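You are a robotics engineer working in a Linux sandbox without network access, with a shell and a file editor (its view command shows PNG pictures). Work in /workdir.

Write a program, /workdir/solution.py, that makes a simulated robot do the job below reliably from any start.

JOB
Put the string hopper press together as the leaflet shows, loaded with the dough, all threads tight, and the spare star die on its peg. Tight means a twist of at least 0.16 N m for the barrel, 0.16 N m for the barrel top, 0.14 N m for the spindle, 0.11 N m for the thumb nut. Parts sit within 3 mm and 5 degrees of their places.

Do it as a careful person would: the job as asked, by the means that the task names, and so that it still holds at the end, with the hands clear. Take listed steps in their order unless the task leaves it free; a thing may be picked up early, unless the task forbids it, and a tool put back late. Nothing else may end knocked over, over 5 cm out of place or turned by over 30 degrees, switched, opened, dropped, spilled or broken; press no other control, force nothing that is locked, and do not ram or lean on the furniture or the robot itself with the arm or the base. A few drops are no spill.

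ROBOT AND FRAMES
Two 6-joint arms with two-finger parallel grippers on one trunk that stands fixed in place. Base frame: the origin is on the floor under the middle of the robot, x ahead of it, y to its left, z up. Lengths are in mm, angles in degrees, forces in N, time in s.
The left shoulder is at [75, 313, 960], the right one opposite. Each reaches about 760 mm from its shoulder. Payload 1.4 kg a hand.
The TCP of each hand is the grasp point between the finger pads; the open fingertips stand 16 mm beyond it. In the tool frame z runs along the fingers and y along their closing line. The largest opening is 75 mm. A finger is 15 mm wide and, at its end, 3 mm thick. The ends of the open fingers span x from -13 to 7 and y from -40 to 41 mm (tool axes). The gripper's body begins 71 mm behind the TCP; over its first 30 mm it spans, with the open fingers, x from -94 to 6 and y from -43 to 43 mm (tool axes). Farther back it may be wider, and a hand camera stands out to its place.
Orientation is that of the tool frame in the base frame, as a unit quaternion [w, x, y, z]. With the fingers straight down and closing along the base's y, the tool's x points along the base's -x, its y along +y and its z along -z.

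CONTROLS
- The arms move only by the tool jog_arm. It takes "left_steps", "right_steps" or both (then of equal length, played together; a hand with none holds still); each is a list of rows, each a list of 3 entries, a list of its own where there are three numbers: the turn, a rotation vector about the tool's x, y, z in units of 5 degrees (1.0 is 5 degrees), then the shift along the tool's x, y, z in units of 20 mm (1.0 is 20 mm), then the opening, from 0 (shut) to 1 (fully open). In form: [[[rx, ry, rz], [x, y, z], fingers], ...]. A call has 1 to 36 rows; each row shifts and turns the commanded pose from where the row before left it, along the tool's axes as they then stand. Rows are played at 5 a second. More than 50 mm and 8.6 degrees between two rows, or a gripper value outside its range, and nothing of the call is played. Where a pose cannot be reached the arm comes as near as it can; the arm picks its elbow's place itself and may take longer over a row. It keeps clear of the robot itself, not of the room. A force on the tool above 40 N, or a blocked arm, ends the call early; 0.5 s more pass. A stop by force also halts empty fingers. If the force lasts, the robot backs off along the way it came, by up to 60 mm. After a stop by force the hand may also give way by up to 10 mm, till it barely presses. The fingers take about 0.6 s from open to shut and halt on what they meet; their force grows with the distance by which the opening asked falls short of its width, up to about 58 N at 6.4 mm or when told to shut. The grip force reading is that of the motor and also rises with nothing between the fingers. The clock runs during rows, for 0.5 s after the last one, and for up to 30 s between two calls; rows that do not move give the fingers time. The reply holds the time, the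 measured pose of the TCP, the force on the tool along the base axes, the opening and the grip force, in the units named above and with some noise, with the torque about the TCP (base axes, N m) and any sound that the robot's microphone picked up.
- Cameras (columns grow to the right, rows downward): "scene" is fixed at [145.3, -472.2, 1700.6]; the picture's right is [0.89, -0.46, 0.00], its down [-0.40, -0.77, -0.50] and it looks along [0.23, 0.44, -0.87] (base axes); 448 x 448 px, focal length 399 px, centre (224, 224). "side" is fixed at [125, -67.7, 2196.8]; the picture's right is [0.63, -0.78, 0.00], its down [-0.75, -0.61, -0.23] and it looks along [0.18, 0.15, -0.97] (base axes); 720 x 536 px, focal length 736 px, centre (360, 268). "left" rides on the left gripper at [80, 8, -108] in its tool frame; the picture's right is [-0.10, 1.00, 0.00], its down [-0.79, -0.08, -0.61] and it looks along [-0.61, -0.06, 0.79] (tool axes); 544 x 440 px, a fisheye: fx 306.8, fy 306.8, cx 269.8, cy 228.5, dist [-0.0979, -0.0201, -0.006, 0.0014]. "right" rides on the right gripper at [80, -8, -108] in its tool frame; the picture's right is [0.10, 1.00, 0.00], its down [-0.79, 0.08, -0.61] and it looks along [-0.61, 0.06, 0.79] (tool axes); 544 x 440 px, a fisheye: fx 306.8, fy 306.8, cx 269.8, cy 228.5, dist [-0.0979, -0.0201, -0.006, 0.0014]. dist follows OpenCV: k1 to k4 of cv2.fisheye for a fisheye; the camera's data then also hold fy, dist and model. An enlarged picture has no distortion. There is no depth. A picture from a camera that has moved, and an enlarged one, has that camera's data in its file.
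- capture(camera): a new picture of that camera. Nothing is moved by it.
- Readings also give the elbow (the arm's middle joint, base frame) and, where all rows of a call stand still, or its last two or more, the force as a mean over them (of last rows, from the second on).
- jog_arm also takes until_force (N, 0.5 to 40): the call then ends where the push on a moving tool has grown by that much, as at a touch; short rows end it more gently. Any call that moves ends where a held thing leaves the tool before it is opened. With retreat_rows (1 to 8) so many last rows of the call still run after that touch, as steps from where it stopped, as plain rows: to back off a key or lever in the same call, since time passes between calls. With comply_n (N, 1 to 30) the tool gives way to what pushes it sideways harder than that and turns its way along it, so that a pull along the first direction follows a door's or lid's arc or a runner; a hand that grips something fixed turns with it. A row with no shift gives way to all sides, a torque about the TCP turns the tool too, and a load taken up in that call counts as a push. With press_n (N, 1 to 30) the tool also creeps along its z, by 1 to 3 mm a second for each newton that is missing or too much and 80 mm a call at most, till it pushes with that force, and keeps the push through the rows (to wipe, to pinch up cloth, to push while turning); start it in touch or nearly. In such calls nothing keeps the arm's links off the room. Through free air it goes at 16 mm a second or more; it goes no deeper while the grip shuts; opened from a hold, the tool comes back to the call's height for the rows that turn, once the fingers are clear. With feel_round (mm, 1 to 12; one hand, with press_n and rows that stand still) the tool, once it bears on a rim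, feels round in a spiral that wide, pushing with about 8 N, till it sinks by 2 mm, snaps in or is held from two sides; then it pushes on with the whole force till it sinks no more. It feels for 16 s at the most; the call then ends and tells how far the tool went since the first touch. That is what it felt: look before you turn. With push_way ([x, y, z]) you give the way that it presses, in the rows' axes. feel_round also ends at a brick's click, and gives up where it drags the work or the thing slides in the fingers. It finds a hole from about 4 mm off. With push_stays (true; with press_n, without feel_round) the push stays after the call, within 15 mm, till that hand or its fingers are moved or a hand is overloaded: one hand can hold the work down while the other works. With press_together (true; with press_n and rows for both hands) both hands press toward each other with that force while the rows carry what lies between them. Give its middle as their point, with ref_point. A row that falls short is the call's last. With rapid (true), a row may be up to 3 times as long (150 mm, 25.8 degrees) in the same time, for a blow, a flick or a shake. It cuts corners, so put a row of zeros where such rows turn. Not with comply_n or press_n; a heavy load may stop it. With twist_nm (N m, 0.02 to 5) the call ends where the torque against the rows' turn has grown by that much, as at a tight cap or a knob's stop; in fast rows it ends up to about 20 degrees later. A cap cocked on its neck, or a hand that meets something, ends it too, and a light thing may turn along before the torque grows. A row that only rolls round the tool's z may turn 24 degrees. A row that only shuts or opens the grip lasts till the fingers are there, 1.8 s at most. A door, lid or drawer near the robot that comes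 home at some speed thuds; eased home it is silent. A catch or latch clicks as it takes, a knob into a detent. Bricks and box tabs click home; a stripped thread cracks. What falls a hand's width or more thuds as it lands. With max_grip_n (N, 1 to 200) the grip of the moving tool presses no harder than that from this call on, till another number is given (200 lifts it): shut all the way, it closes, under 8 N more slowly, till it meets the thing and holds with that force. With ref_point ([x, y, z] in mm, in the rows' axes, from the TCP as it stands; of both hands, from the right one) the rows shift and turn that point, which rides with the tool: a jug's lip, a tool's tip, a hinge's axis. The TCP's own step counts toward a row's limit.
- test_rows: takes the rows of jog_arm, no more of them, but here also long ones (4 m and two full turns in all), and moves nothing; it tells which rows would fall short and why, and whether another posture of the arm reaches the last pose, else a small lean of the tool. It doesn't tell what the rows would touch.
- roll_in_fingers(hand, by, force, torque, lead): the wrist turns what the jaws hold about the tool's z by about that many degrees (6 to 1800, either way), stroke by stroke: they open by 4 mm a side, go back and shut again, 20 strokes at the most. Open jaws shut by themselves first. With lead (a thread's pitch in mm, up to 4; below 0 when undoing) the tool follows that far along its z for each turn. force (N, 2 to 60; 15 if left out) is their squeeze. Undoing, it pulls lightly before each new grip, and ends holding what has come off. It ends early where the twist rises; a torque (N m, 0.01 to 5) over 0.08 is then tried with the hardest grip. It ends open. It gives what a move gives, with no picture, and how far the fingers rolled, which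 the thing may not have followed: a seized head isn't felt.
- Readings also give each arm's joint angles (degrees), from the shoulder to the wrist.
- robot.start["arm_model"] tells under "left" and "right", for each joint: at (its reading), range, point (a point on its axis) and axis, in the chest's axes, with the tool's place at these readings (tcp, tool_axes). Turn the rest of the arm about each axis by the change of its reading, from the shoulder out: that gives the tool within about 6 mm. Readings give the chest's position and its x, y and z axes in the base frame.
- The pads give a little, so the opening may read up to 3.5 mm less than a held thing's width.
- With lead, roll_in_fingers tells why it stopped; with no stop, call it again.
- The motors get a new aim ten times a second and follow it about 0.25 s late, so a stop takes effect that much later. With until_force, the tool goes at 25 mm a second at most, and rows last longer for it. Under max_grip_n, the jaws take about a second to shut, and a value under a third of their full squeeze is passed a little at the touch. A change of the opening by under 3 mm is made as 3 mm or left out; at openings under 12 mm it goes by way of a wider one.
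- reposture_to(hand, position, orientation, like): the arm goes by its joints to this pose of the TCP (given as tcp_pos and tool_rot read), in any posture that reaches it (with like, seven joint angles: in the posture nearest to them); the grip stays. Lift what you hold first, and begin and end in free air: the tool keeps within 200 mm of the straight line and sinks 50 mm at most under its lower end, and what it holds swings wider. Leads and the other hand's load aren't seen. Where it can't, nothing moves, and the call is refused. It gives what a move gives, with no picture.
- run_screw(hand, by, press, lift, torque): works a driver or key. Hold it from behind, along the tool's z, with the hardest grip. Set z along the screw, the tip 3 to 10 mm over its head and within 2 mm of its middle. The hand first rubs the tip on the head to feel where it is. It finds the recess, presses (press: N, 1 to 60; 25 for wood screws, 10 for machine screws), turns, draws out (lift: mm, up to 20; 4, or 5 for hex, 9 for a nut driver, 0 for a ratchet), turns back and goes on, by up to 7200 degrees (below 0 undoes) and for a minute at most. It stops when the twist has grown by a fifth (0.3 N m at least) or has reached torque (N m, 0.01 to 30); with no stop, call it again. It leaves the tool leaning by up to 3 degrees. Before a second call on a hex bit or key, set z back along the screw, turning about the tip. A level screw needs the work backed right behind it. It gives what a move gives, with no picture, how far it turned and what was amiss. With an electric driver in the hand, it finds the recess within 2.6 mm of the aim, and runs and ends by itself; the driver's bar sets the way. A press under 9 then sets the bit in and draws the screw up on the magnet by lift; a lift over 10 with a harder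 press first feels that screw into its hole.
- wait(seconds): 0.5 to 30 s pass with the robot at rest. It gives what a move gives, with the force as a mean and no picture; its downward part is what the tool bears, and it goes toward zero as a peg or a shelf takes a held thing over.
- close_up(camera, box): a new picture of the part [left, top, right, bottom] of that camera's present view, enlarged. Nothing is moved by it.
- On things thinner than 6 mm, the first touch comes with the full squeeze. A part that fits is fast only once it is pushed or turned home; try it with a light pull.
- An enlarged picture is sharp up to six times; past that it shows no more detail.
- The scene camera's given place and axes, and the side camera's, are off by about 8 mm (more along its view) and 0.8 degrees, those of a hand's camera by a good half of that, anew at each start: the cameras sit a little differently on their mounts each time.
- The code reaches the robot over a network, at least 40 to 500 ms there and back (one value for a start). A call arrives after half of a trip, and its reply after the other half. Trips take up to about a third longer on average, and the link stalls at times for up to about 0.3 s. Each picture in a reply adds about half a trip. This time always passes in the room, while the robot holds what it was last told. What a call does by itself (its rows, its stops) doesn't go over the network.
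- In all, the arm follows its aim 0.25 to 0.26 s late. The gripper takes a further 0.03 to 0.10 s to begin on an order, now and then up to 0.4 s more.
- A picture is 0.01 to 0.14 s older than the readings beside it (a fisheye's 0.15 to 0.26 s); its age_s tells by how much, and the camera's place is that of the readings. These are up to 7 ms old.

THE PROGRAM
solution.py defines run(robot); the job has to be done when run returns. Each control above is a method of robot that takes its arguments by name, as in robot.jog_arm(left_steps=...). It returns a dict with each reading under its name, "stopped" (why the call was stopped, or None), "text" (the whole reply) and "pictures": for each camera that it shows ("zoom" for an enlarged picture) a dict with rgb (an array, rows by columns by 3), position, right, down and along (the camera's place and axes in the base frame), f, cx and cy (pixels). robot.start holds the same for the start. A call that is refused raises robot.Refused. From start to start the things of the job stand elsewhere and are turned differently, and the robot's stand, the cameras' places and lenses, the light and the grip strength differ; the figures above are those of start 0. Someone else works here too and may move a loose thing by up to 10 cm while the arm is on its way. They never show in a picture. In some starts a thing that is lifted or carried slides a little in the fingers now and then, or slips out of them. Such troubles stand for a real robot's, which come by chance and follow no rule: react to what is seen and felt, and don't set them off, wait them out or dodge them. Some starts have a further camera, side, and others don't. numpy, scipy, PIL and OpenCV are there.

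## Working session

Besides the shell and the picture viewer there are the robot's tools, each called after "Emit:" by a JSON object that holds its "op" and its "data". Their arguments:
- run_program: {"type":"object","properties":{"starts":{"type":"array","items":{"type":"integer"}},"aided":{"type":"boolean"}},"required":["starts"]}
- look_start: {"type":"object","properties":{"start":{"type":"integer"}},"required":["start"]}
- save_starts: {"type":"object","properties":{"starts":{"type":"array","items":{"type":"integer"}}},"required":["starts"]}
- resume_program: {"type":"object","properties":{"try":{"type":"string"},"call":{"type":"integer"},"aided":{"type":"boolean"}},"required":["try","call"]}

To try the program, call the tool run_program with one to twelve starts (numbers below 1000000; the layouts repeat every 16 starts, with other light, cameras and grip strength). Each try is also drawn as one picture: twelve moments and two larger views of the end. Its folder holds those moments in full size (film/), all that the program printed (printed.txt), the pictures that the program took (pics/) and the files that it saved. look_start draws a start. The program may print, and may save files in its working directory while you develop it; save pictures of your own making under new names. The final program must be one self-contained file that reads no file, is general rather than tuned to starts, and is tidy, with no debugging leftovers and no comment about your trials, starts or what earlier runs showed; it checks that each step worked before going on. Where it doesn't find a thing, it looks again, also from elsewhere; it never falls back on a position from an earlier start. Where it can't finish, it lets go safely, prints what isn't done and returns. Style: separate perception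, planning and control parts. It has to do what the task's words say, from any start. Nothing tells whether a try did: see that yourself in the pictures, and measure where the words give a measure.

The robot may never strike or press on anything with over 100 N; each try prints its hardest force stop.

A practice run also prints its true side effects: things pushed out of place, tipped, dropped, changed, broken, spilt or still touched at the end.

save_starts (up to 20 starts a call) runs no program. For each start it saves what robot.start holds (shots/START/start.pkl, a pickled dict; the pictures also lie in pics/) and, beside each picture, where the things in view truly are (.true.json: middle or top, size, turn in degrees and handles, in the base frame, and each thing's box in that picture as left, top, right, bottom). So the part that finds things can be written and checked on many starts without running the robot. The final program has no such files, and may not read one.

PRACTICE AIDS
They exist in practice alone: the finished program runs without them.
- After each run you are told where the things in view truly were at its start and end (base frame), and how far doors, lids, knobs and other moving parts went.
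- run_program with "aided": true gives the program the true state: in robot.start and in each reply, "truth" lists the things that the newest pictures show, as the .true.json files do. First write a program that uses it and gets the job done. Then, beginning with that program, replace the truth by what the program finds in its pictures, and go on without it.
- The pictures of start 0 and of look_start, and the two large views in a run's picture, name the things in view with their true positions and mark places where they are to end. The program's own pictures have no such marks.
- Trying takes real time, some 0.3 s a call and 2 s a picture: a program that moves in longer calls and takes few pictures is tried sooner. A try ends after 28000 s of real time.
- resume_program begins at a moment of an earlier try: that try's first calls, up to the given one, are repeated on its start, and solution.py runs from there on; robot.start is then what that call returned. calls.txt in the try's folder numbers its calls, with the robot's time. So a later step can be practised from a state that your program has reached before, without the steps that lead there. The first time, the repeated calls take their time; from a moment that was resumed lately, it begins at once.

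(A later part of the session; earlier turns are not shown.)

```bash
cd /workdir; cat src/00_head.py src/10_geometry.py src/20_models.py src/25_chain.py
```

```text
"""Puts the string hopper press together as its leaflet shows.

Lengths are in mm, angles in degrees, forces in N. Poses are 4 x 4 matrices; a twist is a
shift followed by a rotation vector, both along the base axes.
"""

from contextlib import suppress
from copy import copy
from dataclasses import dataclass, replace
from functools import cache, cached_property

import cv2
import numpy as np
from scipy.optimize import LinearConstraint, milp
from scipy.spatial import ConvexHull
from scipy.spatial.transform import Rotation


class Trouble(Exception):
    """A step did not work out."""


# ======================================================================
# Geometry
# ======================================================================

UP = np.array([0.0, 0.0, 1.0])


def unit(v):
    v = np.asarray(v, float)
    return v / np.maximum(np.linalg.norm(v, axis=-1, keepdims=True), 1e-12)


def norm(v):
    return float(np.linalg.norm(v))


def wrap(angle, period=360.0):
    return (angle + period / 2) % period - period / 2


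def rotation(vector):
    """Rotation matrix of a rotation vector in degrees."""
    return cv2.Rodrigues(np.radians(np.asarray(vector, float)))[0]


def rotation_vector(matrix):
    return Rotation.from_matrix(matrix[:3, :3]).as_rotvec(degrees=True)


def pose(position=(0, 0, 0), turn=(0, 0, 0)):
    """4 x 4 pose from a position and a rotation matrix or vector."""
    turn = np.asarray(turn, float)
    result = np.eye(4)
    result[:3, :3] = turn if turn.ndim == 2 else rotation(turn)
    result[:3, 3] = position
    return result


def upright(x, y, z, yaw=0.0):
    return pose((x, y, z), (0, 0, yaw))


def inverse(frame):
    return pose(-frame[:3, :3].T @ frame[:3, 3], frame[:3, :3].T)


def apply(frame, points):
    return np.asarray(points, float) @ frame[:3, :3].T + frame[:3, 3]


def shifted(frame, shift):
    return pose(frame[:3, 3] + shift, frame[:3, :3])


def turned(frame, turn, pivot):
    """The frame turned by a rotation vector (base axes) about a point."""
    matrix = rotation(turn)
    return pose(pivot + matrix @ (frame[:3, 3] - pivot), matrix @ frame[:3, :3])


def nudged(frame, twist):
    """The frame shifted by twist[:3] and turned by twist[3:] about its origin."""
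    return pose(frame[:3, 3] + twist[:3], rotation(twist[3:]) @ frame[:3, :3])


def difference(frame, reference):
    """The twist for which nudged(reference, twist) is the frame."""
    return np.r_[frame[:3, 3] - reference[:3, 3],
                 rotation_vector(frame[:3, :3] @ reference[:3, :3].T)]


def carry_twist(origin, point):
    """The matrix that turns a twist about the origin into the same motion told about the point."""
    matrix = np.eye(6)
    matrix[:3, 3:] = np.radians(np.cross(np.eye(3), point - origin)).T
    return matrix


def yaw_of(frame):
    return np.degrees(np.arctan2(frame[1, 0], frame[0, 0]))


def lean_of(frame):
    """Rotation vector that takes the vertical to the frame's z axis."""
    axis = np.cross(UP, frame[:3, 2])
    return unit(axis) * np.degrees(np.arctan2(norm(axis), frame[2, 2]))


def heading(angle):
    return np.array([np.cos(np.radians(angle)), np.sin(np.radians(angle)), 0.0])


def bearing(vector):
    return np.degrees(np.arctan2(vector[1], vector[0]))


def spaced(length, step):
    count = max(1, int(round(length / step)))
    return (np.arange(count) + 0.5) / count


class Turned:
    """A solid of revolution; its profile (r, z) runs counter-clockwise round the material."""

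    def __init__(self, profile, frame=None, plain=()):
        self.profile = np.array(profile, float)
        self.frame = np.eye(4) if frame is None else frame
        self.back = inverse(self.frame)
        self.rims = [p for i, p in enumerate(self.profile) if p[0] > 0 and i not in plain]
        self.walls = [(a, b) for a, b in zip(self.profile, np.roll(self.profile, -1, 0))
                      if a[0] + b[0] > 0]

    def edges(self, eye, step):
        """Points and tangents of the rims and of the outline as seen from the eye."""
        eye = apply(self.back, eye)
        points, tangents = [np.zeros((0, 3))], [np.zeros((0, 3))]
        for r, z in self.rims:
            angle = 2 * np.pi * spaced(2 * np.pi * r, min(step, r))
            cos, sin = np.cos(angle), np.sin(angle)
            points.append(np.c_[r * cos, r * sin, np.full_like(cos, z)])
            tangents.append(np.c_[-sin, cos, 0 * cos])
        for (r0, z0), (r1, z1) in self.walls:
            if z1 - z0 < step:
                continue
            cosine = (r0 + (r0 - r1) * (z0 - eye[2]) / (z1 - z0)) / max(norm(eye[:2]), 1e-6)
            for side in (-1, 1) if abs(cosine) < 1 else ():
                out = heading(bearing(eye) + side * np.degrees(np.arccos(cosine)))
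                a, b = out * r0 + UP * z0, out * r1 + UP * z1
                points.append(a + np.outer(spaced(norm(b - a), step), b - a))
                tangents.append(np.tile(unit(b - a), (len(points[-1]), 1)))
        return apply(self.frame, np.vstack(points)), np.vstack(tangents) @ self.frame[:3, :3].T

    def hides(self, points, eye):
        """Which of the points have this solid between them and the eye."""
        p = apply(self.back, points)
        sight = apply(self.back, eye) - p
        reach = np.linalg.norm(sight, axis=1)
        d = sight / reach[:, None]
        d[np.abs(d[:, 2]) < 1e-9, 2] = 1e-9
        hidden = np.zeros(len(p), bool)
        for (r0, z0), (r1, z1) in self.walls:
            if abs(z1 - z0) < 1e-6:
                t = (z0 - p[:, 2]) / d[:, 2]
                r = np.hypot(p[:, 0] + t * d[:, 0], p[:, 1] + t * d[:, 1])
                hidden |= (t > 0.3) & (t < reach) & (r > min(r0, r1)) & (r < max(r0, r1) - 0.01)
                continue
            slope = (r1 - r0) / (z1 - z0)
            r = r0 - 0.02 * np.sign(z1 - z0) + slope * (p[:, 2] - z0)
            a = d[:, 0] ** 2 + d[:, 1] ** 2 - (slope * d[:, 2]) ** 2 + 1e-12
            b = p[:, 0] * d[:, 0] + p[:, 1] * d[:, 1] - r * slope * d[:, 2]
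            square = b * b - a * (p[:, 0] ** 2 + p[:, 1] ** 2 - r * r)
            for sign in (-1, 1):
                t = (-b + sign * np.sqrt(np.maximum(square, 0))) / a
                z = p[:, 2] + t * d[:, 2]
                hidden |= ((square > 0) & (t > 0.3) & (t < reach)
                           & (z > min(z0, z1)) & (z < max(z0, z1)))
        return hidden

    def distance(self, points):
        """How far the points lie outside the solid (negative inside)."""
        p = apply(self.back, points)
        flat = np.c_[np.hypot(p[:, 0], p[:, 1]), p[:, 2]]
        nearest, inside = np.full(len(p), np.inf), np.zeros(len(p), bool)
        for a, b in self.walls:
            share = np.clip((flat - a) @ (b - a) / ((b - a) @ (b - a)), 0, 1)
            nearest = np.minimum(nearest, np.hypot(*(flat - a - np.outer(share, b - a)).T))
            if a[1] != b[1]:
                share = (flat[:, 1] - a[1]) / (b[1] - a[1])
                inside ^= (((flat[:, 1] >= a[1]) != (flat[:, 1] >= b[1]))
                           & (flat[:, 0] < a[0] + share * (b[0] - a[0])))
        return np.where(inside, -nearest, nearest)

    def hulls(self):
        """Corners of convex pieces whose pictures together make up the solid's picture."""
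        ring = np.array([heading(angle) for angle in range(0, 360, 15)])
        return [apply(self.frame, np.vstack([ring * r + UP * z for r, z in (a, b)]))
                for a, b in self.walls if b[1] > a[1]]


class Block:
    """The convex hull of some corners. Its edges are its outline and its sharp creases.

    seams are heights at which it goes on in another block, without an edge.
    """

    def __init__(self, corners, crease=40.0, seams=()):
        self.corners = np.array(corners, float)
        hull = ConvexHull(self.corners)
        self.planes = hull.equations
        pairs = [(f, g, np.delete(hull.simplices[f], k))
                 for f, row in enumerate(hull.neighbors) for k, g in enumerate(row) if g > f]
        pairs = [pair for pair in pairs
                 if not any((self.corners[pair[2], 2] == z).all() for z in seams)]
        self.faces = np.array([pair[:2] for pair in pairs])
        self.ends = self.corners[np.array([pair[2] for pair in pairs])]
        normals = self.planes[self.faces, :3]
        self.sharp = (normals[:, 0] * normals[:, 1]).sum(1) < np.cos(np.radians(crease))

    def edges(self, eye, step):
        facing = (self.planes @ np.r_[eye, 1] > 0)[self.faces].sum(1)
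        points, tangents = [np.zeros((0, 3))], [np.zeros((0, 3))]
        for a, b in self.ends[(facing == 1) | ((facing == 2) & self.sharp)]:
            if norm(b - a) > 0.4 * step:
                points.append(a + np.outer(spaced(norm(b - a), step), b - a))
                tangents.append(np.tile(unit(b - a), (len(points[-1]), 1)))
        return np.vstack(points), np.vstack(tangents)

    def hides(self, points, eye):
        start = points @ self.planes[:, :3].T + self.planes[:, 3] + 0.05
        rate = (eye - points) @ self.planes[:, :3].T
        t = -start / np.where(np.abs(rate) < 1e-9, 1e-9, rate)
        enter = np.where(rate < 0, t, 0).max(1)
        leave = np.where(rate >= 0, t, 1).min(1)
        return enter < leave

    def distance(self, points):
        return (points @ self.planes[:, :3].T + self.planes[:, 3]).max(1)

    def hulls(self):
        return [self.corners]


class Lines:
    """Edges that belong to no solid of their own: a closed line through some corners."""

    def __init__(self, corners):
        self.corners = np.array(corners, float)

    def edges(self, eye, step):
        pairs = list(zip(self.corners, np.roll(self.corners, -1, 0)))
        points = [a + np.outer(spaced(norm(b - a), step), b - a) for a, b in pairs]
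        tangents = [np.tile(unit(b - a), (len(p), 1)) for (a, b), p in zip(pairs, points)]
        return np.vstack(points), np.vstack(tangents)

    def hides(self, points, eye):
        return np.zeros(len(points), bool)

    def distance(self, points):
        return np.full(len(points), np.inf)

    def hulls(self):
        return []


class Group:
    """Shapes that stand together at some pose. Those of a blank group show no edges."""

    def __init__(self, shapes, frame=None, blank=False):
        self.shapes, self.blank = shapes, blank
        self.pose = np.eye(4) if frame is None else frame.copy()

    @property
    def position(self):
        return self.pose[:3, 3]

    def edges(self, eye, step):
        eye = apply(inverse(self.pose), eye)
        parts = [(np.zeros((0, 3)),) * 2]
        parts += [shape.edges(eye, step) for shape in self.shapes if not self.blank]
        points, tangents = map(np.vstack, zip(*parts))
        return apply(self.pose, points), tangents @ self.pose[:3, :3].T

    def hides(self, points, eye):
        back = inverse(self.pose)
        points, eye = apply(back, points), apply(back, eye)
        hidden = np.zeros(len(points), bool)
        for shape in self.shapes:
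            if not hidden.all():
                hidden[~hidden] = shape.hides(points[~hidden], eye)
        return hidden

    def distance(self, points):
        points = apply(inverse(self.pose), points)
        return np.min([np.full(len(points), np.inf),
                       *(shape.distance(points) for shape in self.shapes)], 0)

    def hulls(self):
        return [apply(self.pose, hull) for shape in self.shapes for hull in shape.hulls()]


def disc(radius, low, high):
    return Turned([(0, low), (radius, low), (radius, high), (0, high)])


def rod(a, b, radius):
    a, b = np.array(a, float), np.array(b, float)
    z = unit(b - a)
    x = unit(np.cross(z, [0.3, 1.0, 0.1]))
    profile = [(0, 0), (radius, 0), (radius, norm(b - a)), (0, norm(b - a))]
    return Turned(profile, pose(a, np.c_[x, np.cross(z, x), z]), plain=(1, 2))


def slab(x, y, z, length, width, radius, pieces=6):
    """Corners of a level rectangle with rounded corners."""
    corners = []
    for quarter, (sx, sy) in enumerate(((1, 1), (-1, 1), (-1, -1), (1, -1))):
        centre = np.array([x + sx * (length / 2 - radius), y + sy * (width / 2 - radius), z])
        angles = np.linspace(0, 90, pieces + 1) if radius else [0]
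        corners += [centre + radius * heading(90 * quarter + a) for a in angles]
    return corners


def box(x, y, z):
    """The block between these ranges along the three axes."""
    return Block([(a, b, c) for a in x for b in y for c in z])


# ======================================================================
# The kit and the hand. Each part has its own frame, with z up from its underside.
# ======================================================================

FULL_GAP = 75.0
PLATE = (-25.0, 183.6, 135.6, 30.0)     # middle along x, length, width, corner radius
PEG_X = -89.1                           # the stand's frame lies on the axis of its ring
RING_WIDTH, RING_TOP = 54.0, 82.0
TRAY_FLOOR = 4.0
SQUARE_MOUTH = 241.5                    # the handle's height when it meets the spindle's square


@dataclass
class Grip:
    """How the fingers hold a part."""

    width: float                # the part's width there,
    height: float               # the height of the fingertips on it,
    leeway: float = 2.0         # and how far that may be off
    squeeze: float = 40.0
    bite: float = 9.0           # how much less than the width the fingers are asked for
    floor: float = 0.0          # the height of what lies under the fingertips

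    @property
    def opening(self):
        return min(self.width + 22, FULL_GAP)

    def height_at(self, tilt):
        """The fingertips' height with the hand tilted, so that their low corners stay clear."""
        return max(self.height, self.floor + 1 + 6 * np.sin(np.radians(tilt)))


@dataclass(eq=False)
class Kind:
    """What is known of a part beforehand."""

    name: str
    shapes: list
    colours: tuple              # the colour classes that it shows
    height: float
    radius: float
    grip: Grip                  # for carrying it
    twirl: Grip = None          # for turning it down its thread
    waist: Grip = None          # for taking it when it has fallen over,
    leans: tuple = ()           # which leaves it at one of these angles
    tilt: float = 10.0          # the tilt of the hand that suits it best
    weight: float = 0.0
    period: float = 0.0         # the turn after which it looks the same; 0 if it is round
    rest: float = TRAY_FLOOR    # the height over the table at which it waits
    holder: tuple = ()          # shapes that stay behind when it is taken
    patch: tuple = ()           # the shapes that show its colour, if not all do
    pierced: bool = None        # whether the middle of its top is a hole, if that tells it apart
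    seat: tuple = (0, 0, 0)     # its place in the stand's frame
    mouth: float = 0.0          # the height of its underside when it first meets the press,
    play: float = 0.8           # how far aside it may be there,
    release: float = 0.0        # and the height at which it is let go or its thread begins
    rocking: float = 3.5        # how far it may lean in its seat
    pitch: float = 0.0
    tight: float = 0.0          # the twist in N m that it needs


def stand_shapes():
    x, length, width, corner = PLATE
    levels = ((2.0, 1.4), (3.4, 0.0), (10.3, 0.0), (11.7, 1.4))
    plate = [c for z, cut in levels
             for c in slab(x, 0, z, length - 2 * cut, width - 2 * cut, corner - cut)]
    shapes = [
        Block(plate, crease=60),
        Turned([(20.4, 61), (36.03, 61), (36.03, 70), (27.02, 70), (27.02, 81.15), (26.4, 82),
                (24.8, 82), (24.1, 81.3), (24.1, 79), (20.4, 79), (20.4, 70)], plain=(5, 7)),
        Turned([(0, 11.7), (13, 11.7), (13, 19.8), (2.7, 19.8), (2.7, 27.8), (1.45, 29.9),
                (0, 29.9)], pose((PEG_X, 0, 0)))]
    for out in map(heading, (0, 120, 240)):
        shapes += [rod(out * 55.85 + UP * 18, out * 54.4 + UP * 38, 4.2),
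                   rod(out * 52.6 + UP * 46, out * 38.7 + UP * 60, 4.2),
                   Turned([(0, 11.7), (7.9, 11.7), (5.95, 16.7), (0, 16.7)], pose(out * 56.1))]
    return shapes


def handle_shapes():
    shapes = [box((-11, 11), (-10.8, 10.8), (0, 7.7)), Lines(slab(0, 0, 7.7, 9.9, 9.9, 0))]
    rounding = [(3.9 * (1 - np.sin(a)), 3.9 * (1 - np.cos(a))) for a in np.radians((0, 30, 60, 90))]
    for side in (-1, 1):
        wood = [c for rise, cut in rounding for z in (rise, 15 - rise)
                for c in slab(41 * side, 0, z, 42 - 2 * cut, 17.8 - 2 * cut, 3.9 - cut, 3)]
        shapes += [Block(wood, crease=89), box((11 * side, 20 * side), (-7, 7), (1.2, 6.7))]
    return shapes


STAND = Kind(
    "stand", stand_shapes(), ("red", "brass"), RING_TOP, 130, Grip(RING_WIDTH, 76.5, squeeze=50),
    period=360, rest=0)
STAR_DIE = Kind(
    "star die", [disc(23.5, 0, 3)], ("pale",), 3, 23.5, Grip(47, -2.5, 1.5, 20, floor=-10),
    weight=0.3, rest=14, pierced=True, seat=(PEG_X, 0, 19.8), mouth=29.9, release=21)
BRASS_DIE = Kind(
    "brass die", [disc(23.5, 0.45, 2.55)], ("brass",), 3, 23.5, Grip(47, -1.3, 1, 20, floor=-10),
    tilt=0, weight=0.3, rest=14, seat=(0, 0, 79), mouth=82, release=82, rocking=1.8)
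BARREL = Kind(
    "barrel",
    [Turned([(27.5, 0), (30.55, 0), (30.55, 15.1), (26.5, 18.4), (26.5, 80.8), (25.2, 82),
             (22.45, 82), (22.45, 12), (27.5, 12)], plain=(5,))],
    ("brass",), 82, 31, Grip(53.2, 52, 4), Grip(53.2, 52, 4), waist=Grip(53.2, 46), leans=(93.5,),
    weight=3.3, seat=(0, 0, 70), mouth=82, release=76, pitch=2, tight=0.16)
DOUGH = Kind(
    "dough",
    [Turned([(0, 0), (18.7, 0), (20.7, 2), (20.7, 51), (18.7, 54), (0, 54)], plain=(1, 3))],
    ("pale",), 54, 20.7, Grip(41.4, 41, 3.5, squeeze=1.8, bite=41.4),
    waist=Grip(41.4, 27, squeeze=1.8, bite=41.4), leans=(90,),
    weight=0.8, pierced=False, seat=(0, 0, 82), mouth=152, release=125)
PISTON = Kind(
    "piston",
    [Turned([(0, 0), (20.1, 0), (21.5, 1.4), (21.5, 8), (8, 8), (8, 24), (0, 24)], plain=(1,))],
    ("pale",), 24, 21.5, Grip(16, 13, 2.5, 30, floor=8), waist=Grip(43, 4.7), leans=(130, 180),
    weight=0.5, pierced=False, seat=(0, 0, 136), mouth=152, release=138)
TOP = Kind(
    "barrel top",
    [Turned([(27, 0), (30, 0), (30, 20), (26, 24), (11, 24), (11, 36), (6.5, 36), (5.3, 34.8),
             (5.3, 10), (27, 10)], plain=(7, 8, 9))],
    ("brass",), 36, 30, Grip(22, 27, 1.5, 45, floor=24.5), Grip(60, 7, 2.5),
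    waist=Grip(60, 10), leans=(90, 141, 180),
    weight=1.8, seat=(0, 0, 142), mouth=152, release=148, pitch=2, tight=0.16)
SPINDLE = Kind(
    "spindle",
    [Turned([(0, 0), (3.7, 0), (4.95, 1.3), (4.95, 60), (11.95, 60), (11.95, 72), (2.92, 72),
             (2.92, 89), (2, 90.3), (0, 90.3)], plain=(1, 3, 6, 7)),
     Block([*slab(0, 0, 72, 8.56, 8.56, 0.6, 1), *slab(0, 0, 78.9, 8.56, 8.56, 0.6, 1),
            *slab(0, 0, 79.5, 7.36, 7.36, 0)], crease=30)],
    ("pale",), 90, 12, Grip(24, 60), Grip(24, 60, squeeze=55), waist=Grip(24, 66), leans=(83,),
    weight=0.8, period=90, holder=(Turned([(6.2, 0), (11, 0), (11, 22), (6.2, 22)]),),
    patch=(Turned([(0, 60), (12, 60), (12, 72), (4, 72), (3, 90), (0, 90)]),),
    seat=(0, 0, 162), mouth=178, play=1.4, release=174, pitch=3, tight=0.14)
HANDLE = Kind(
    "cross handle", handle_shapes(), ("wood", "pale"), 15, 63, Grip(21.6, 2, 1.2),
    weight=0.6, period=180, seat=(0, 0, 234), mouth=252.3, release=235.5)
NUT = Kind(
    "thumb nut", [Turned([(0, 0), (11, 0), (11, 20), (6, 24), (0, 24)])],
    ("brass",), 24, 11, Grip(22, 14, 1.5, 45), Grip(22, 13, 1.5, 60),
    waist=Grip(22, 10), leans=(90, 180),
    weight=0.5, seat=(0, 0, 242), mouth=252.3, release=248, pitch=1, tight=0.11)
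PARTS = (STAR_DIE, BRASS_DIE, BARREL, DOUGH, PISTON, TOP, SPINDLE, HANDLE, NUT)


def has_fallen(frame):
    return frame[2, 2] < 0.7


def footing(kind, frame):
    """The point under a part's middle at the height of its lowest corner."""
    corners = np.vstack(Group(kind.shapes, frame).hulls())
    return np.r_[(corners.min(0) + corners.max(0))[:2] / 2, corners[:, 2].min()]


@cache
def held_shapes(kind, gap):
    """A part's shapes between fingers that close along its y. The dough gives in the grip."""
    if kind is not DOUGH:
        return kind.shapes
    ring = np.array([heading(angle) for angle in np.arange(0, 360, 7.5)]) * (1, gap / kind.grip.width, 0)
    return [Block(np.vstack([ring * r + UP * z for r, z in kind.shapes[0].profile if r]), crease=30)]


FINGERTIP = np.array([0.6, 0.0, 16.0])      # the middle between the fingers' ends, in tool axes
FINGER_FRONT = 6.55
# Cuts through a finger: z, back edge inside and outside, thickness in front and at the back.
FINGER_CUTS = ((16.0, -5.3, -5.3, 2.96, 2.96), (-10.65, -28.1, -28.1, 7.14, 7.04),
               (-32.0, -42.7, -48.7, 15.6, 14.65), (-50.0, -96.0, -96.0, 23.0, 18.0),
               (-60.0, -96.0, -96.0, 23.0, 18.0))
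# Balls (x, y, z, radius) round the gripper's body, its camera and the wrist.
HAND_BALLS = np.array([(x, y, -80, 22) for x in (-80, -45, -10) for y in (-42, -14, 14, 42)]
                      + [(88, y, -120, 26) for y in (-12, 12)] + [(45, 0, -135, 28)]
                      + [(-44, 0, z, 48) for z in (-130, -170, -210, -240)], float)


def finger_cut(index, gap, side):
    z, inner_back, outer_back, front, back = FINGER_CUTS[index]
    y = gap / 2 + 0.0246 * (FINGERTIP[2] - z)
    return np.array([(FINGER_FRONT, side * y, z), (inner_back, side * y, z),
                     (outer_back, side * (y + back), z), (FINGER_FRONT, side * (y + front), z)])


def hand_shapes(gap):
    """The gripper as its camera sees it; only the fingers' ends are modelled closely."""
    seams = [cut[0] for cut in FINGER_CUTS[1:]]
    pieces = [[Block(np.vstack([finger_cut(i, gap, side), finger_cut(i + 1, gap, side)]), 170, seams)
               for side in (-1, 1)] for i in range(len(FINGER_CUTS) - 1)]
    body = box((-100, 12), (-66, 66), (-200, -56))
    return [*pieces[0], *pieces[1], Group([*pieces[2], *pieces[3], body], blank=True)]


@cache
def hand_balls(gap):
    """Balls (x, y, z, radius) that cover the hand's surface, in tool axes."""
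    points = []
    for side in (-1, 1):
        for i, rows in enumerate((6, 3, 3)):
            for share in np.arange(rows + (i == 2)) / rows:
                cut = (1 - share) * finger_cut(i, gap, side) + share * finger_cut(i + 1, gap, side)
                for a, b in (cut[:2], cut[2:]):
                    points += list(np.linspace(a, b, 2 + int(norm(a - b) / 9)))
    return np.vstack([np.c_[points, np.zeros(len(points))], HAND_BALLS])


class Chain:
    """One arm's joints, as its readings tell them."""

    def __init__(self, model, chest):
        self.used = [i for i, (low, high) in enumerate(model["range"]) if high > low]
        self.zero = np.array(model["at"], float)[self.used]
        self.low, self.high = np.array(model["range"], float)[self.used].T
        self.points = apply(chest, model["point"])[self.used]
        self.axes = unit(np.array(model["axis"], float)[self.used]) @ chest[:3, :3].T
        axes = Rotation.from_matrix(np.array(model["tool_axes"], float).T).as_matrix()
        self.tool = chest @ pose(model["tcp"], axes)

    def forward(self, joints):
        """The tool's pose, its twist for a degree of each joint, and the joints' places."""
        turn, shift, points, axes = np.eye(3), np.zeros(3), [], []
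        for point, axis, change in zip(self.points, self.axes, joints - self.zero):
            points.append(turn @ point + shift)
            axes.append(turn @ axis)
            turn = turn @ rotation(axis * change)
            shift = points[-1] - turn @ point
        tool, points, axes = pose(shift, turn) @ self.tool, np.array(points), np.array(axes)
        rates = np.c_[np.radians(np.cross(axes, tool[:3, 3] - points)), axes].T
        return tool, rates, points


def solve_joints(forward, target, joints, low=-np.inf, high=np.inf):
    """Joint angles within the limits that bring the tool to the target, or None."""
    weights, last = np.array([1, 1, 1, 4, 4, 4.0]), np.inf
    for _ in range(30):
        tool, rates = forward(joints)[:2]
        miss, rates = difference(target, tool) * weights, rates * weights[:, None]
        if norm(miss) < 0.03:
            return joints
        if abs(last - norm(miss)) < 0.003 * norm(miss):
            break
        change = np.linalg.solve(rates.T @ rates + 0.02 * np.eye(6), rates.T @ miss)
        change *= min(1.0, 30 / max(np.abs(change).max(), 1e-9))
        joints, last = np.clip(joints + change, low, high), norm(miss)
    return None
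```

```bash
cd /workdir; cat src/30_fit.py src/32_search.py src/34_reckon.py
```

```text
# ======================================================================
# Perception: pictures, and fitting models to their edges
# ======================================================================

PIXEL_MIDDLE = 0.5
FIELD_ANGLE = 1.25      # radians off a camera's axis up to which its lens model is trusted
EDGE_CONTRAST = 12.0
FAINTEST_EDGE = 0.2
EDGE_NOISE = 1.2        # pixels


def camera_pose(picture):
    axes = np.array([picture["right"], picture["down"], picture["along"]], float).T
    return pose(picture["position"], Rotation.from_matrix(axes).as_matrix())


def pick_pixels(image, pixels):
    """The image's channels at pixels of any array shape, interpolated."""
    flat = np.asarray(pixels, np.float32).reshape(-1, 2)
    padded = np.resize(flat, (len(flat) // 512 + 1, 512, 2))
    values = cv2.remap(image, padded, None, cv2.INTER_LINEAR, borderMode=cv2.BORDER_REPLICATE)
    values = values.reshape(len(padded) * 512, -1)
    return values[:len(flat)].reshape(*pixels.shape[:-1], values.shape[1])


def ramp(values, low, high):
    return np.clip((values - low) / (high - low), 0, 1)


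class View:
    """A picture, with the pose of its camera and the things known to stand before it."""

    def __init__(self, picture, frame=None):
        self.rgb = picture["rgb"]
        self.height, self.width = self.rgb.shape[:2]
        self.f = float(picture["f"])
        self.centre = np.array([picture["cx"], picture["cy"]], float) - PIXEL_MIDDLE
        self.dist = np.array(picture["dist"], float) if "dist" in picture else None
        self.pose = camera_pose(picture) if frame is None else frame
        self.screens = []
        self.smoothed, self.classes = {}, {}

    @property
    def eye(self):
        return self.pose[:3, 3]

    def bend(self, angle):
        k1, k2, k3, k4 = self.dist
        square = angle * angle
        return angle * (1 + square * (k1 + square * (k2 + square * (k3 + square * k4))))

    def project(self, points):
        """Pixels of points in the base frame; far outside the picture for those not in sight."""
        local = apply(inverse(self.pose), np.atleast_2d(points))
        radial = np.maximum(np.hypot(local[:, 0], local[:, 1]), 1e-9)
        angle = np.arctan2(radial, local[:, 2])
        limited = np.minimum(angle, FIELD_ANGLE)
        spread = np.tan(limited) if self.dist is None else self.bend(limited)
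        spread = np.where(angle > FIELD_ANGLE, 20.0, spread)
        return self.centre + local[:, :2] * (self.f * spread / radial)[:, None]

    def rays(self, pixels):
        flat = (np.atleast_2d(pixels) - self.centre) / self.f
        if self.dist is not None:
            radial = np.maximum(np.linalg.norm(flat, axis=1), 1e-9)
            angles = np.linspace(0, FIELD_ANGLE, 200)
            flat = flat * (np.tan(np.interp(radial, self.bend(angles), angles)) / radial)[:, None]
        return unit(np.c_[flat, np.ones(len(flat))]) @ self.pose[:3, :3].T

    def on_level(self, pixels, z):
        """Where the sight lines through these pixels meet the height z."""
        rays = self.rays(pixels)
        return self.eye + rays * ((z - self.eye[2]) / np.minimum(rays[:, 2], -1e-6))[:, None]

    def inside(self, pixels, margin=2):
        return ((pixels >= margin) & (pixels <= (self.width - 1 - margin,
                                                 self.height - 1 - margin))).all(-1)

    def shows(self, points):
        return self.inside(self.project(points)) & ~Group(self.screens).hides(points, self.eye)

    def scale(self, point):
        """Pixels for a millimetre at this point."""
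        return self.f / norm(point - self.eye)

    def sample(self, pixels, blur=0.8):
        """Colours at these pixels, with the dark tones stretched."""
        if blur not in self.smoothed:
            tones = 100 * np.log(self.rgb.astype(np.float32) + 60)
            self.smoothed[blur] = cv2.GaussianBlur(tones, (0, 0), blur)
        return pick_pixels(self.smoothed[blur], pixels)

    def colour(self, *names):
        """How much each pixel belongs to one of these colour classes, from 0 to 1."""
        if not self.classes:
            rgb = cv2.GaussianBlur(self.rgb.astype(np.float32), (0, 0), 0.8) + 4
            hue, saturation, value = cv2.split(cv2.cvtColor(rgb, cv2.COLOR_RGB2HSV))
            hue = wrap(hue)
            green = ramp(rgb[..., 1] / np.maximum(rgb[..., 0], rgb[..., 2]), 1.04, 1.10)
            self.classes = {
                "green": green * ramp(value, 35, 55),
                "red": ramp(abs(hue - 3), 15, 9) * ramp(saturation, 0.32, 0.45),
                "wood": ramp(abs(hue - 22), 15, 10) * ramp(saturation, 0.3, 0.4),
                "brass": ramp(abs(hue - 43), 22, 15) * ramp(saturation, 0.36, 0.5),
                "pale": ramp(saturation, 0.34, 0.24) * ramp(value, 100, 135) * (1 - green)}
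        return np.max([self.classes[name] for name in names], 0).astype(np.float32)

    def stencil(self, *names):
        """The same view, with these colour classes white and all else black."""
        view = copy(self)
        view.rgb, view.smoothed = np.dstack([200 * self.colour(*names)] * 3), {}
        return view

    @cached_property
    def blind(self):
        """The pixels in which the hand or what it holds is in the way."""
        size = (self.width // 6, self.height // 6)
        pixels = (np.stack(np.meshgrid(*map(np.arange, size)), -1).reshape(-1, 2) + 0.5) * 6
        hidden = Group(self.screens).hides(self.eye + 400 * self.rays(pixels), self.eye)
        mask = cv2.dilate(hidden.reshape(size[::-1]).astype(np.float32), np.ones((2, 2)))
        return cv2.resize(mask, (self.width, self.height))

    def silhouette(self, body):
        mask = np.zeros((self.height, self.width), np.uint8)
        for hull in body.hulls():
            corners = np.round(16 * self.project(hull)).astype(np.int32)
            cv2.fillConvexPoly(mask, cv2.convexHull(corners), 1, cv2.LINE_8, 4)
        return mask


class Outline:
    """The edges of one body that one view should show."""

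    def __init__(self, view, body, obstacles=(), spacing=5.0):
        self.view, self.body = view, body
        step = max(spacing / view.scale(body.position), 0.5)
        points, tangents = body.edges(view.eye, step)
        seen = view.inside(view.project(points), 4)
        seen[seen] = ~Group([body, *obstacles]).hides(points[seen], view.eye)
        self.points = apply(inverse(body.pose), points[seen])
        self.tangents = tangents[seen] @ body.pose[:3, :3]

    def __len__(self):
        return len(self.points)

    def place(self):
        """The edge points in the base frame, their pixels, and the edges' normals there."""
        points = apply(self.body.pose, self.points)
        pixels = self.view.project(points)
        ahead = self.view.project(points + 0.1 * self.tangents @ self.body.pose[:3, :3].T)
        along = unit(ahead - pixels)
        return points, pixels, np.c_[-along[:, 1], along[:, 0]]

    def contrast(self, pixels, normals, blur):
        """How strongly the picture changes across the edges at these pixels, from 0 to 1."""
        along = normals[..., ::-1] * (1, -1) * 1.5 * blur
        change = sum(self.view.sample(pixels + 0.7 * blur * normals + k * along, blur)
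                     - self.view.sample(pixels - 0.7 * blur * normals + k * along, blur)
                     for k in (-1, 1))
        strength = np.linalg.norm(change, axis=-1) / 2
        return strength / (strength + EDGE_CONTRAST) * self.view.inside(pixels)

    def offsets(self, reach):
        """For each point, the way along its normal to the likeliest edge, and its worth."""
        _, pixels, normals = self.place()
        blur = 0.8 if reach < 5 else 1.4 if reach < 10 else 2.4
        count = np.ceil(reach / blur * 1.6)
        steps = np.arange(-count, count + 1) * blur / 1.6
        strength = self.contrast(pixels[:, None] + steps[:, None] * normals[:, None],
                                 normals[:, None], blur)
        before, middle, after = strength[:, :-2], strength[:, 1:-1], strength[:, 2:]
        peak = (middle >= before) & (middle > after) & (middle > FAINTEST_EDGE)
        way = steps[1:-1] + (blur / 3.2) * (before - after) / np.minimum(
            before - 2 * middle + after, -1e-6)
        merit = np.where(peak, middle * np.exp(-2.0 * (steps[1:-1] / reach) ** 2), 0)
        rows, best = np.arange(len(pixels)), merit.argmax(1)
        return way[rows, best] * peak[rows, best], (middle * peak)[rows, best]

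    def support(self, reach=2.0):
        """The share of the edge points that have an edge of the picture close by."""
        if len(self) < 8:
            return 0.0
        way, worth = self.offsets(max(reach, 2.0) + 1)
        return float(np.mean((worth > 0) & (np.abs(way) < reach)))

    def best_shift(self, reach):
        """The shift in the picture, up to reach pixels, that suits the edges best."""
        _, pixels, normals = self.place()
        every = slice(None, None, max(1, len(pixels) // 150))
        shift = np.zeros(2)
        while reach > 2:
            blur = 0.8 if reach < 12 else 1.4 if reach < 24 else 2.4
            count = np.ceil(reach / blur / 1.5)
            line = np.arange(-count, count + 1) * blur * 1.5
            grid = shift + np.stack(np.meshgrid(line, line), -1).reshape(-1, 2)
            scores = self.contrast(pixels[every] + grid[:, None], normals[None, every], blur)
            shift = grid[scores.mean(1).argmax()]
            reach = 0 if blur == 0.8 else 2.5 * blur
        return shift


@dataclass
class Fit:
    """Where a body was seen, how surely, and the share of its edges that bear it out."""

    pose: np.ndarray
    covariance: np.ndarray
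    support: float


def fit_edges(view, expected, spread, obstacles=(), slide=0.0, reach=8.0, start=None):
    """Moves a body from its expected pose, or from start, till it lies on the picture's edges.

    spread is the expected pose's covariance, or its six standard deviations. The body is first
    slid across the picture by up to slide mm; then edges are sought up to reach pixels away.
    """
    covariance = np.asarray(spread, float)
    covariance = covariance if covariance.ndim == 2 else np.diag(covariance ** 2)
    prior = np.linalg.inv(covariance)
    body = Group(expected.shapes, expected.pose if start is None else start)
    obstacles = [*view.screens, *obstacles]
    outline = Outline(view, body, obstacles)
    if slide and len(outline) >= 8:
        middle = outline.place()[0].mean(0)
        shift = outline.best_shift(min(slide * view.scale(middle), 90))
        ray = view.rays(view.project(middle) + shift)[0]
        body.pose = shifted(body.pose, view.eye + ray * norm(middle - view.eye) - middle)
    reaches = [r for r in (20, 14, 10, 7, 5, 3, 2, 2) if r <= reach]
    for stage, radius in enumerate(reaches):
        if stage == len(reaches) - 2 or (stage == 0 and slide) or radius == 10:
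            outline = Outline(view, body, obstacles)
        if len(outline) < 8:
            return Fit(expected.pose, covariance, 0.0)
        _, pixels, normals = outline.place()
        way, worth = outline.offsets(radius)
        found = pixels + way[:, None] * normals
        for _ in range(3):
            points = apply(body.pose, outline.points)
            pixels = view.project(points)
            gradient = np.stack([((view.project(points + 0.05 * axis) - pixels) * normals).sum(1)
                                 for axis in np.eye(3)], 1) / 0.05
            rates = np.c_[gradient, np.radians(np.cross(points - body.position, gradient))]
            miss = ((found - pixels) * normals).sum(1)
            weight = worth / (1 + (3 * miss / radius) ** 2) ** 2 / max(EDGE_NOISE, radius / 2) ** 2
            matrix = prior + rates.T @ (rates * weight[:, None])
            vector = prior @ difference(expected.pose, body.pose) + rates.T @ (miss * weight)
            body.pose = nudged(body.pose, np.linalg.solve(matrix, vector))
    return Fit(body.pose, np.linalg.inv(matrix), outline.support())


def fit_in_depth(view, expected, spread, obstacles, slide, enough):
    """Like fit_edges, but from nearer and farther starts too, till the support is enough."""
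    sight, best = unit(expected.position - view.eye), None
    for share in (0, -0.5, 0.5, -1, 1):
        start = shifted(expected.pose, share * slide * sight)
        seen = fit_edges(view, expected, spread, obstacles, slide, 20, start)
        best = seen if best is None or seen.support > best.support else best
        if best.support > enough:
            break
    return best


# ======================================================================
# Perception: searching a picture for a part
# ======================================================================

WORK_AREA = ((120.0, 800.0), (-560.0, 640.0))       # what the arms can reach of the table
CLOSE = 2.0     # pixels for a millimetre, from which a part's edges alone tell what it is
SURE = 0.5      # the score over which a sighting needs no other to bear it out


def in_work_area(point):
    return all(low < value < high for value, (low, high) in zip(point, WORK_AREA))


def waiting(kind, frame):
    """The part as it waits to be taken."""
    holder = () if has_fallen(frame) else kind.holder
    return Group([*kind.shapes, Group(holder, blank=True)], frame)


def match_colour(view, kind, body, reach=0):
    """Slides the part's silhouette by up to reach pixels to where its colour fills it and ends.

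    Returns a score of at most 1, and the shift.
    """
    patch = () if has_fallen(body.pose) else kind.patch
    shape = view.silhouette(Group(patch or kind.shapes, body.pose))
    left, top, width, height = cv2.boundingRect(shape)
    rim = max(2, int(0.12 * np.sqrt(shape.sum())))
    if not 12 < shape.sum() < 0.5 * shape.size:
        return 0.0, np.zeros(2)
    pad = rim + reach

    def window(image, margin):
        image = cv2.copyMakeBorder(image, pad, pad, pad, pad, cv2.BORDER_CONSTANT, value=0)
        return image[top + pad - margin:top + pad + height + margin,
                     left + pad - margin:left + pad + width + margin].astype(np.float32)

    inner = window(shape, rim)
    outer = cv2.dilate(inner, cv2.getStructuringElement(cv2.MORPH_ELLIPSE, (2 * rim + 1,) * 2)) - inner
    seen = window(1 - view.blind, pad)
    colour = window(view.colour(*kind.colours), pad) * seen
    filled, spilt = (cv2.matchTemplate(colour, mask, cv2.TM_CCORR) / np.maximum(
        cv2.matchTemplate(seen, mask, cv2.TM_CCORR), 0.75 * mask.sum()) for mask in (inner, outer))
    _, score, _, place = cv2.minMaxLoc(filled - spilt)
    return score, np.array(place, float) - reach


def colour_candidates(view, kind, table, lean=0):
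    """Poses at which patches of the part's colour could be the part, the likeliest first."""
    mask = (view.colour(kind.colours[0]) * (1 - view.blind) > 0.5).astype(np.uint8)
    mask = cv2.morphologyEx(mask, cv2.MORPH_CLOSE, np.ones((3, 3)))
    _, _, stats, middles = cv2.connectedComponentsWithStats(mask)
    lying, found = pose(turn=(0, lean, 0)), []
    core = apply(lying, UP * kind.height * (0.2 if kind.name == STAND.name else 0.5 if lean else 0.7))
    level = table + core[2] + (TRAY_FLOOR - footing(kind, lying)[2] if lean else kind.rest)
    period = 360 if lean % 180 else kind.period
    for (_, _, width, height, area), middle in zip(stats[1:], middles[1:]):
        spot = view.on_level(middle, level)[0]
        size = view.scale(spot) * kind.radius
        if not in_work_area(spot) or not 0.1 * size < np.sqrt(area) < 3 * size + 60 * view.scale(spot):
            continue
        tried = []
        for yaw in np.arange(0, period, 12) if period > 90 else [0]:
            place = spot
            for reach in (int(max(width / 2, height / 2, size)), 3, 0):
                frame = upright(*place, yaw) @ shifted(lying, -core)
                if reach:
                    score, shift = match_colour(view, kind, Group([], frame), reach)
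                    place = view.on_level(view.project(place) + shift, level)[0]
                if score < 0.2:
                    break
            tried.append((score, frame))
        found += sorted(tried, key=lambda item: -item[0])[:3]
    return [frame for score, frame in sorted(found, key=lambda item: -item[0]) if score > 0.25]


def rate_sighting(view, kind, frame):
    """How well edges and colour bear out that the part is at this pose, from 0 to 1."""
    body = waiting(kind, frame)
    colour = match_colour(view, kind, body, 1)[0]
    if view.scale(body.position) > CLOSE:
        return Outline(view, body, view.screens).support() * ramp(colour, 0, 0.5)
    score = Outline(view, body, view.screens).support(1.2) * colour
    if kind.pierced is not None and not has_fallen(frame):
        middle, beside = (view.sample(view.project(apply(frame, points))).mean(1) for points in (
            [UP * kind.height], [UP * kind.height + 0.6 * kind.grip.width / 2 * heading(angle)
                                 for angle in range(0, 360, 45)]))
        dark = ramp(np.median(beside) - middle[0], 10, 30)
        score *= 0.5 + 0.5 * (dark if kind.pierced else 1 - dark)
    return max(score, 0)


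def search(view, kind, table, upset=False):
    """Poses at which a loose part may be, each after its score. If upset, it may lie anyhow."""
    found, rocking = [], 8 if upset else 0.5
    for lean in (0, *kind.leans) if upset else (0,):
        spread = (15, 15, 5, rocking, rocking, 10 if lean or kind.period > 90 else 0.01)
        for frame in colour_candidates(view, kind, table, lean)[:4]:
            reach = 20 if view.scale(frame[:3, 3]) > CLOSE else 5
            frame = fit_edges(view, waiting(kind, frame), spread, reach=reach).pose
            found.append((rate_sighting(view, kind, frame), frame))
    return found


def search_stand(view, kind, table):
    """The score and the pose of the likeliest stand, with the camera's pose known only roughly.

    Its plate is first laid on the outline of the red patch, and then tried both ways round.
    """
    spread, patch, best = (25, 25, 22, 3.5, 3.5, 10), view.stencil(*kind.colours), (0.0, None)
    half_turn = turned(np.eye(4), UP * 180, np.array([PLATE[0], 0, 0]))
    for frame in colour_candidates(view, kind, table)[:6]:
        plate = Group([kind.shapes[0], Group(kind.shapes[1:], blank=True)], frame)
        for flip in (np.eye(4), half_turn):
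            plate.pose = frame = frame @ flip
            for _ in range(2):
                frame = fit_edges(patch, plate, spread, reach=20, start=frame).pose
            seen = fit_edges(view, waiting(kind, plate.pose), spread, reach=10, start=frame).pose
            best = max(best, (rate_sighting(view, kind, seen), seen), key=lambda item: item[0])
            if best[0] > 0.65:
                return best
    return best


@dataclass(eq=False)
class Sighting:
    """A place where a part seems to be."""

    kind: Kind
    pose: np.ndarray
    score: float = 1.0

    @property
    def middle(self):
        return apply(self.pose, UP * self.kind.height / 2)

    def repeats(self, other):
        return self.kind is other.kind and norm(self.middle - other.middle) < 20

    def excludes(self, other):
        """Whether the two cannot both be right."""
        room = max(25, 0.75 * (min(self.kind.radius, 31) + min(other.kind.radius, 31)))
        return self.kind is other.kind or norm((self.middle - other.middle)[:2]) < room or any(
            waiting(a.kind, a.pose).distance([b.middle])[0] < 5 for a, b in ((self, other), (other, self)))


def best_reading(sightings):
    """The sightings that go together and are the surest as a whole."""
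    if not sightings:
        return []
    one = np.eye(len(sightings))
    rivals = [one[i] + one[j] for i, a in enumerate(sightings) for j, b in enumerate(sightings[:i])
              if a.excludes(b)]
    chosen = milp([-sighting.score ** 3 for sighting in sightings], integrality=1,
                  constraints=LinearConstraint([*one, *rivals], ub=1)).x
    return [sighting for sighting, share in zip(sightings, chosen) if share > 0.5]


# ======================================================================
# Perception: where the hands and the stand truly are
# ======================================================================

SIDES = ("left", "right")
USUAL_TABLE = 720.0
# An arm's errors, six of each: of its joints' zeros, of its foot, of its tool, the joints'
# play, their sag under load, and a slack that holds only near the present posture.
ZEROS, FOOT, TOOL, PLAY, SAG, SLACK = (slice(i, i + 6) for i in range(0, 36, 6))
SLACK_SPREAD = np.array([0.8, 0.8, 0.8, 0.2, 0.2, 0.2])
ERROR_SPREAD = np.r_[[3.0] * 6, 8, 8, 8, 1, 1, 1, 0.7, 0.7, 0.7, 0.4, 0.4, 0.4,
                     [0.08] * 6, [0.1] * 6, SLACK_SPREAD]
USUAL_PLAY = np.array([-0.15, 0, 0, 0, -0.08, -0.08])
STAND_SLOT = slice(72, 78)


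class Reckoner:
    """A Kalman filter that learns each arm's errors and the stand's pose from looks at it."""

    def __init__(self, chains):
        self.chains = chains
        self.slots = {side: slice(36 * i, 36 * i + 36) for i, side in enumerate(SIDES)}
        self.errors = np.zeros(72)
        for slot in self.slots.values():
            self.errors[slot][PLAY] = USUAL_PLAY
        self.stand = upright(0, 0, USUAL_TABLE)
        self.covariance = np.diag(np.r_[ERROR_SPREAD, ERROR_SPREAD, 50, 50, 25, 0.03, 0.03, 20] ** 2)

    @property
    def table(self):
        return self.stand[2, 3]

    def forward(self, side, joints, play):
        """Like Chain.forward, for the true tool; also how its pose hangs on the errors."""
        chain, errors = self.chains[side], self.errors[self.slots[side]]
        lever = chain.forward(joints)[1][2]
        tool, rates, places = chain.forward(
            joints + errors[ZEROS] + errors[PLAY] * play + errors[SAG] * lever)
        tool = shifted(turned(tool, errors[FOOT][3:], places[0]), errors[FOOT][:3])
        axes = np.kron(np.eye(2), tool[:3, :3])
        tool = nudged(tool, axes @ errors[TOOL] + errors[SLACK])
        return tool, rates, places, np.hstack([rates, carry_twist(places[0], tool[:3, 3]), axes,
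                                               rates * play, rates * lever, np.eye(6)])

    def note_motion(self, side, degrees):
        """An arm has moved by so many degrees, which wears off what was known of its slack."""
        kept = np.exp(-degrees / 15)
        slack = np.arange(78)[self.slots[side]][SLACK]
        self.errors[slack] *= kept
        self.covariance[slack] *= kept
        self.covariance[:, slack] *= kept
        self.covariance[slack, slack] += (1 - kept ** 2) * SLACK_SPREAD ** 2

    def doubt_stand(self, shift, turn):
        """The stand may have slid by about this much."""
        self.covariance[STAND_SLOT, STAND_SLOT] += np.diag([shift, shift, 0, 0, 0, turn]) ** 2

    def put_stand(self, frame):
        self.stand = upright(*frame[:2, 3], self.table, yaw_of(frame))
        self.doubt_stand(30, 10)

    def sight_model(self, side, joints, play):
        """How the stand's apparent pose hangs on all errors, and that pose's covariance."""
        tool, _, _, rates = self.forward(side, joints, play)
        matrix = np.zeros((6, 78))
        matrix[:, self.slots[side]] = -carry_twist(tool[:3, 3], self.stand[:3, 3]) @ rates
        matrix[:, STAND_SLOT] = np.eye(6)
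        return matrix, matrix @ self.covariance @ matrix.T

    def allow_for(self, side, joints, play, frame):
        """If the arm's errors cannot explain where the stand is seen, it must have moved."""
        miss = difference(frame, self.stand)
        if miss @ np.linalg.solve(self.sight_model(side, joints, play)[1], miss) > 25:
            self.doubt_stand(2 + norm(miss[:2]), 0.5 + abs(miss[5]))

    def take_in(self, side, joints, play, seen):
        """Learns from a fit of the stand that was made with sight_model's covariance."""
        self.allow_for(side, joints, play, seen.pose)
        miss = difference(seen.pose, self.stand)
        matrix, spread = self.sight_model(side, joints, play)
        gain = self.covariance @ matrix.T @ np.linalg.inv(spread)
        change = gain @ miss
        self.errors += change[:72]
        self.stand = nudged(self.stand, change[STAND_SLOT])
        self.covariance -= gain @ (spread - seen.covariance) @ gain.T
        self.covariance = (self.covariance + self.covariance.T) / 2
```

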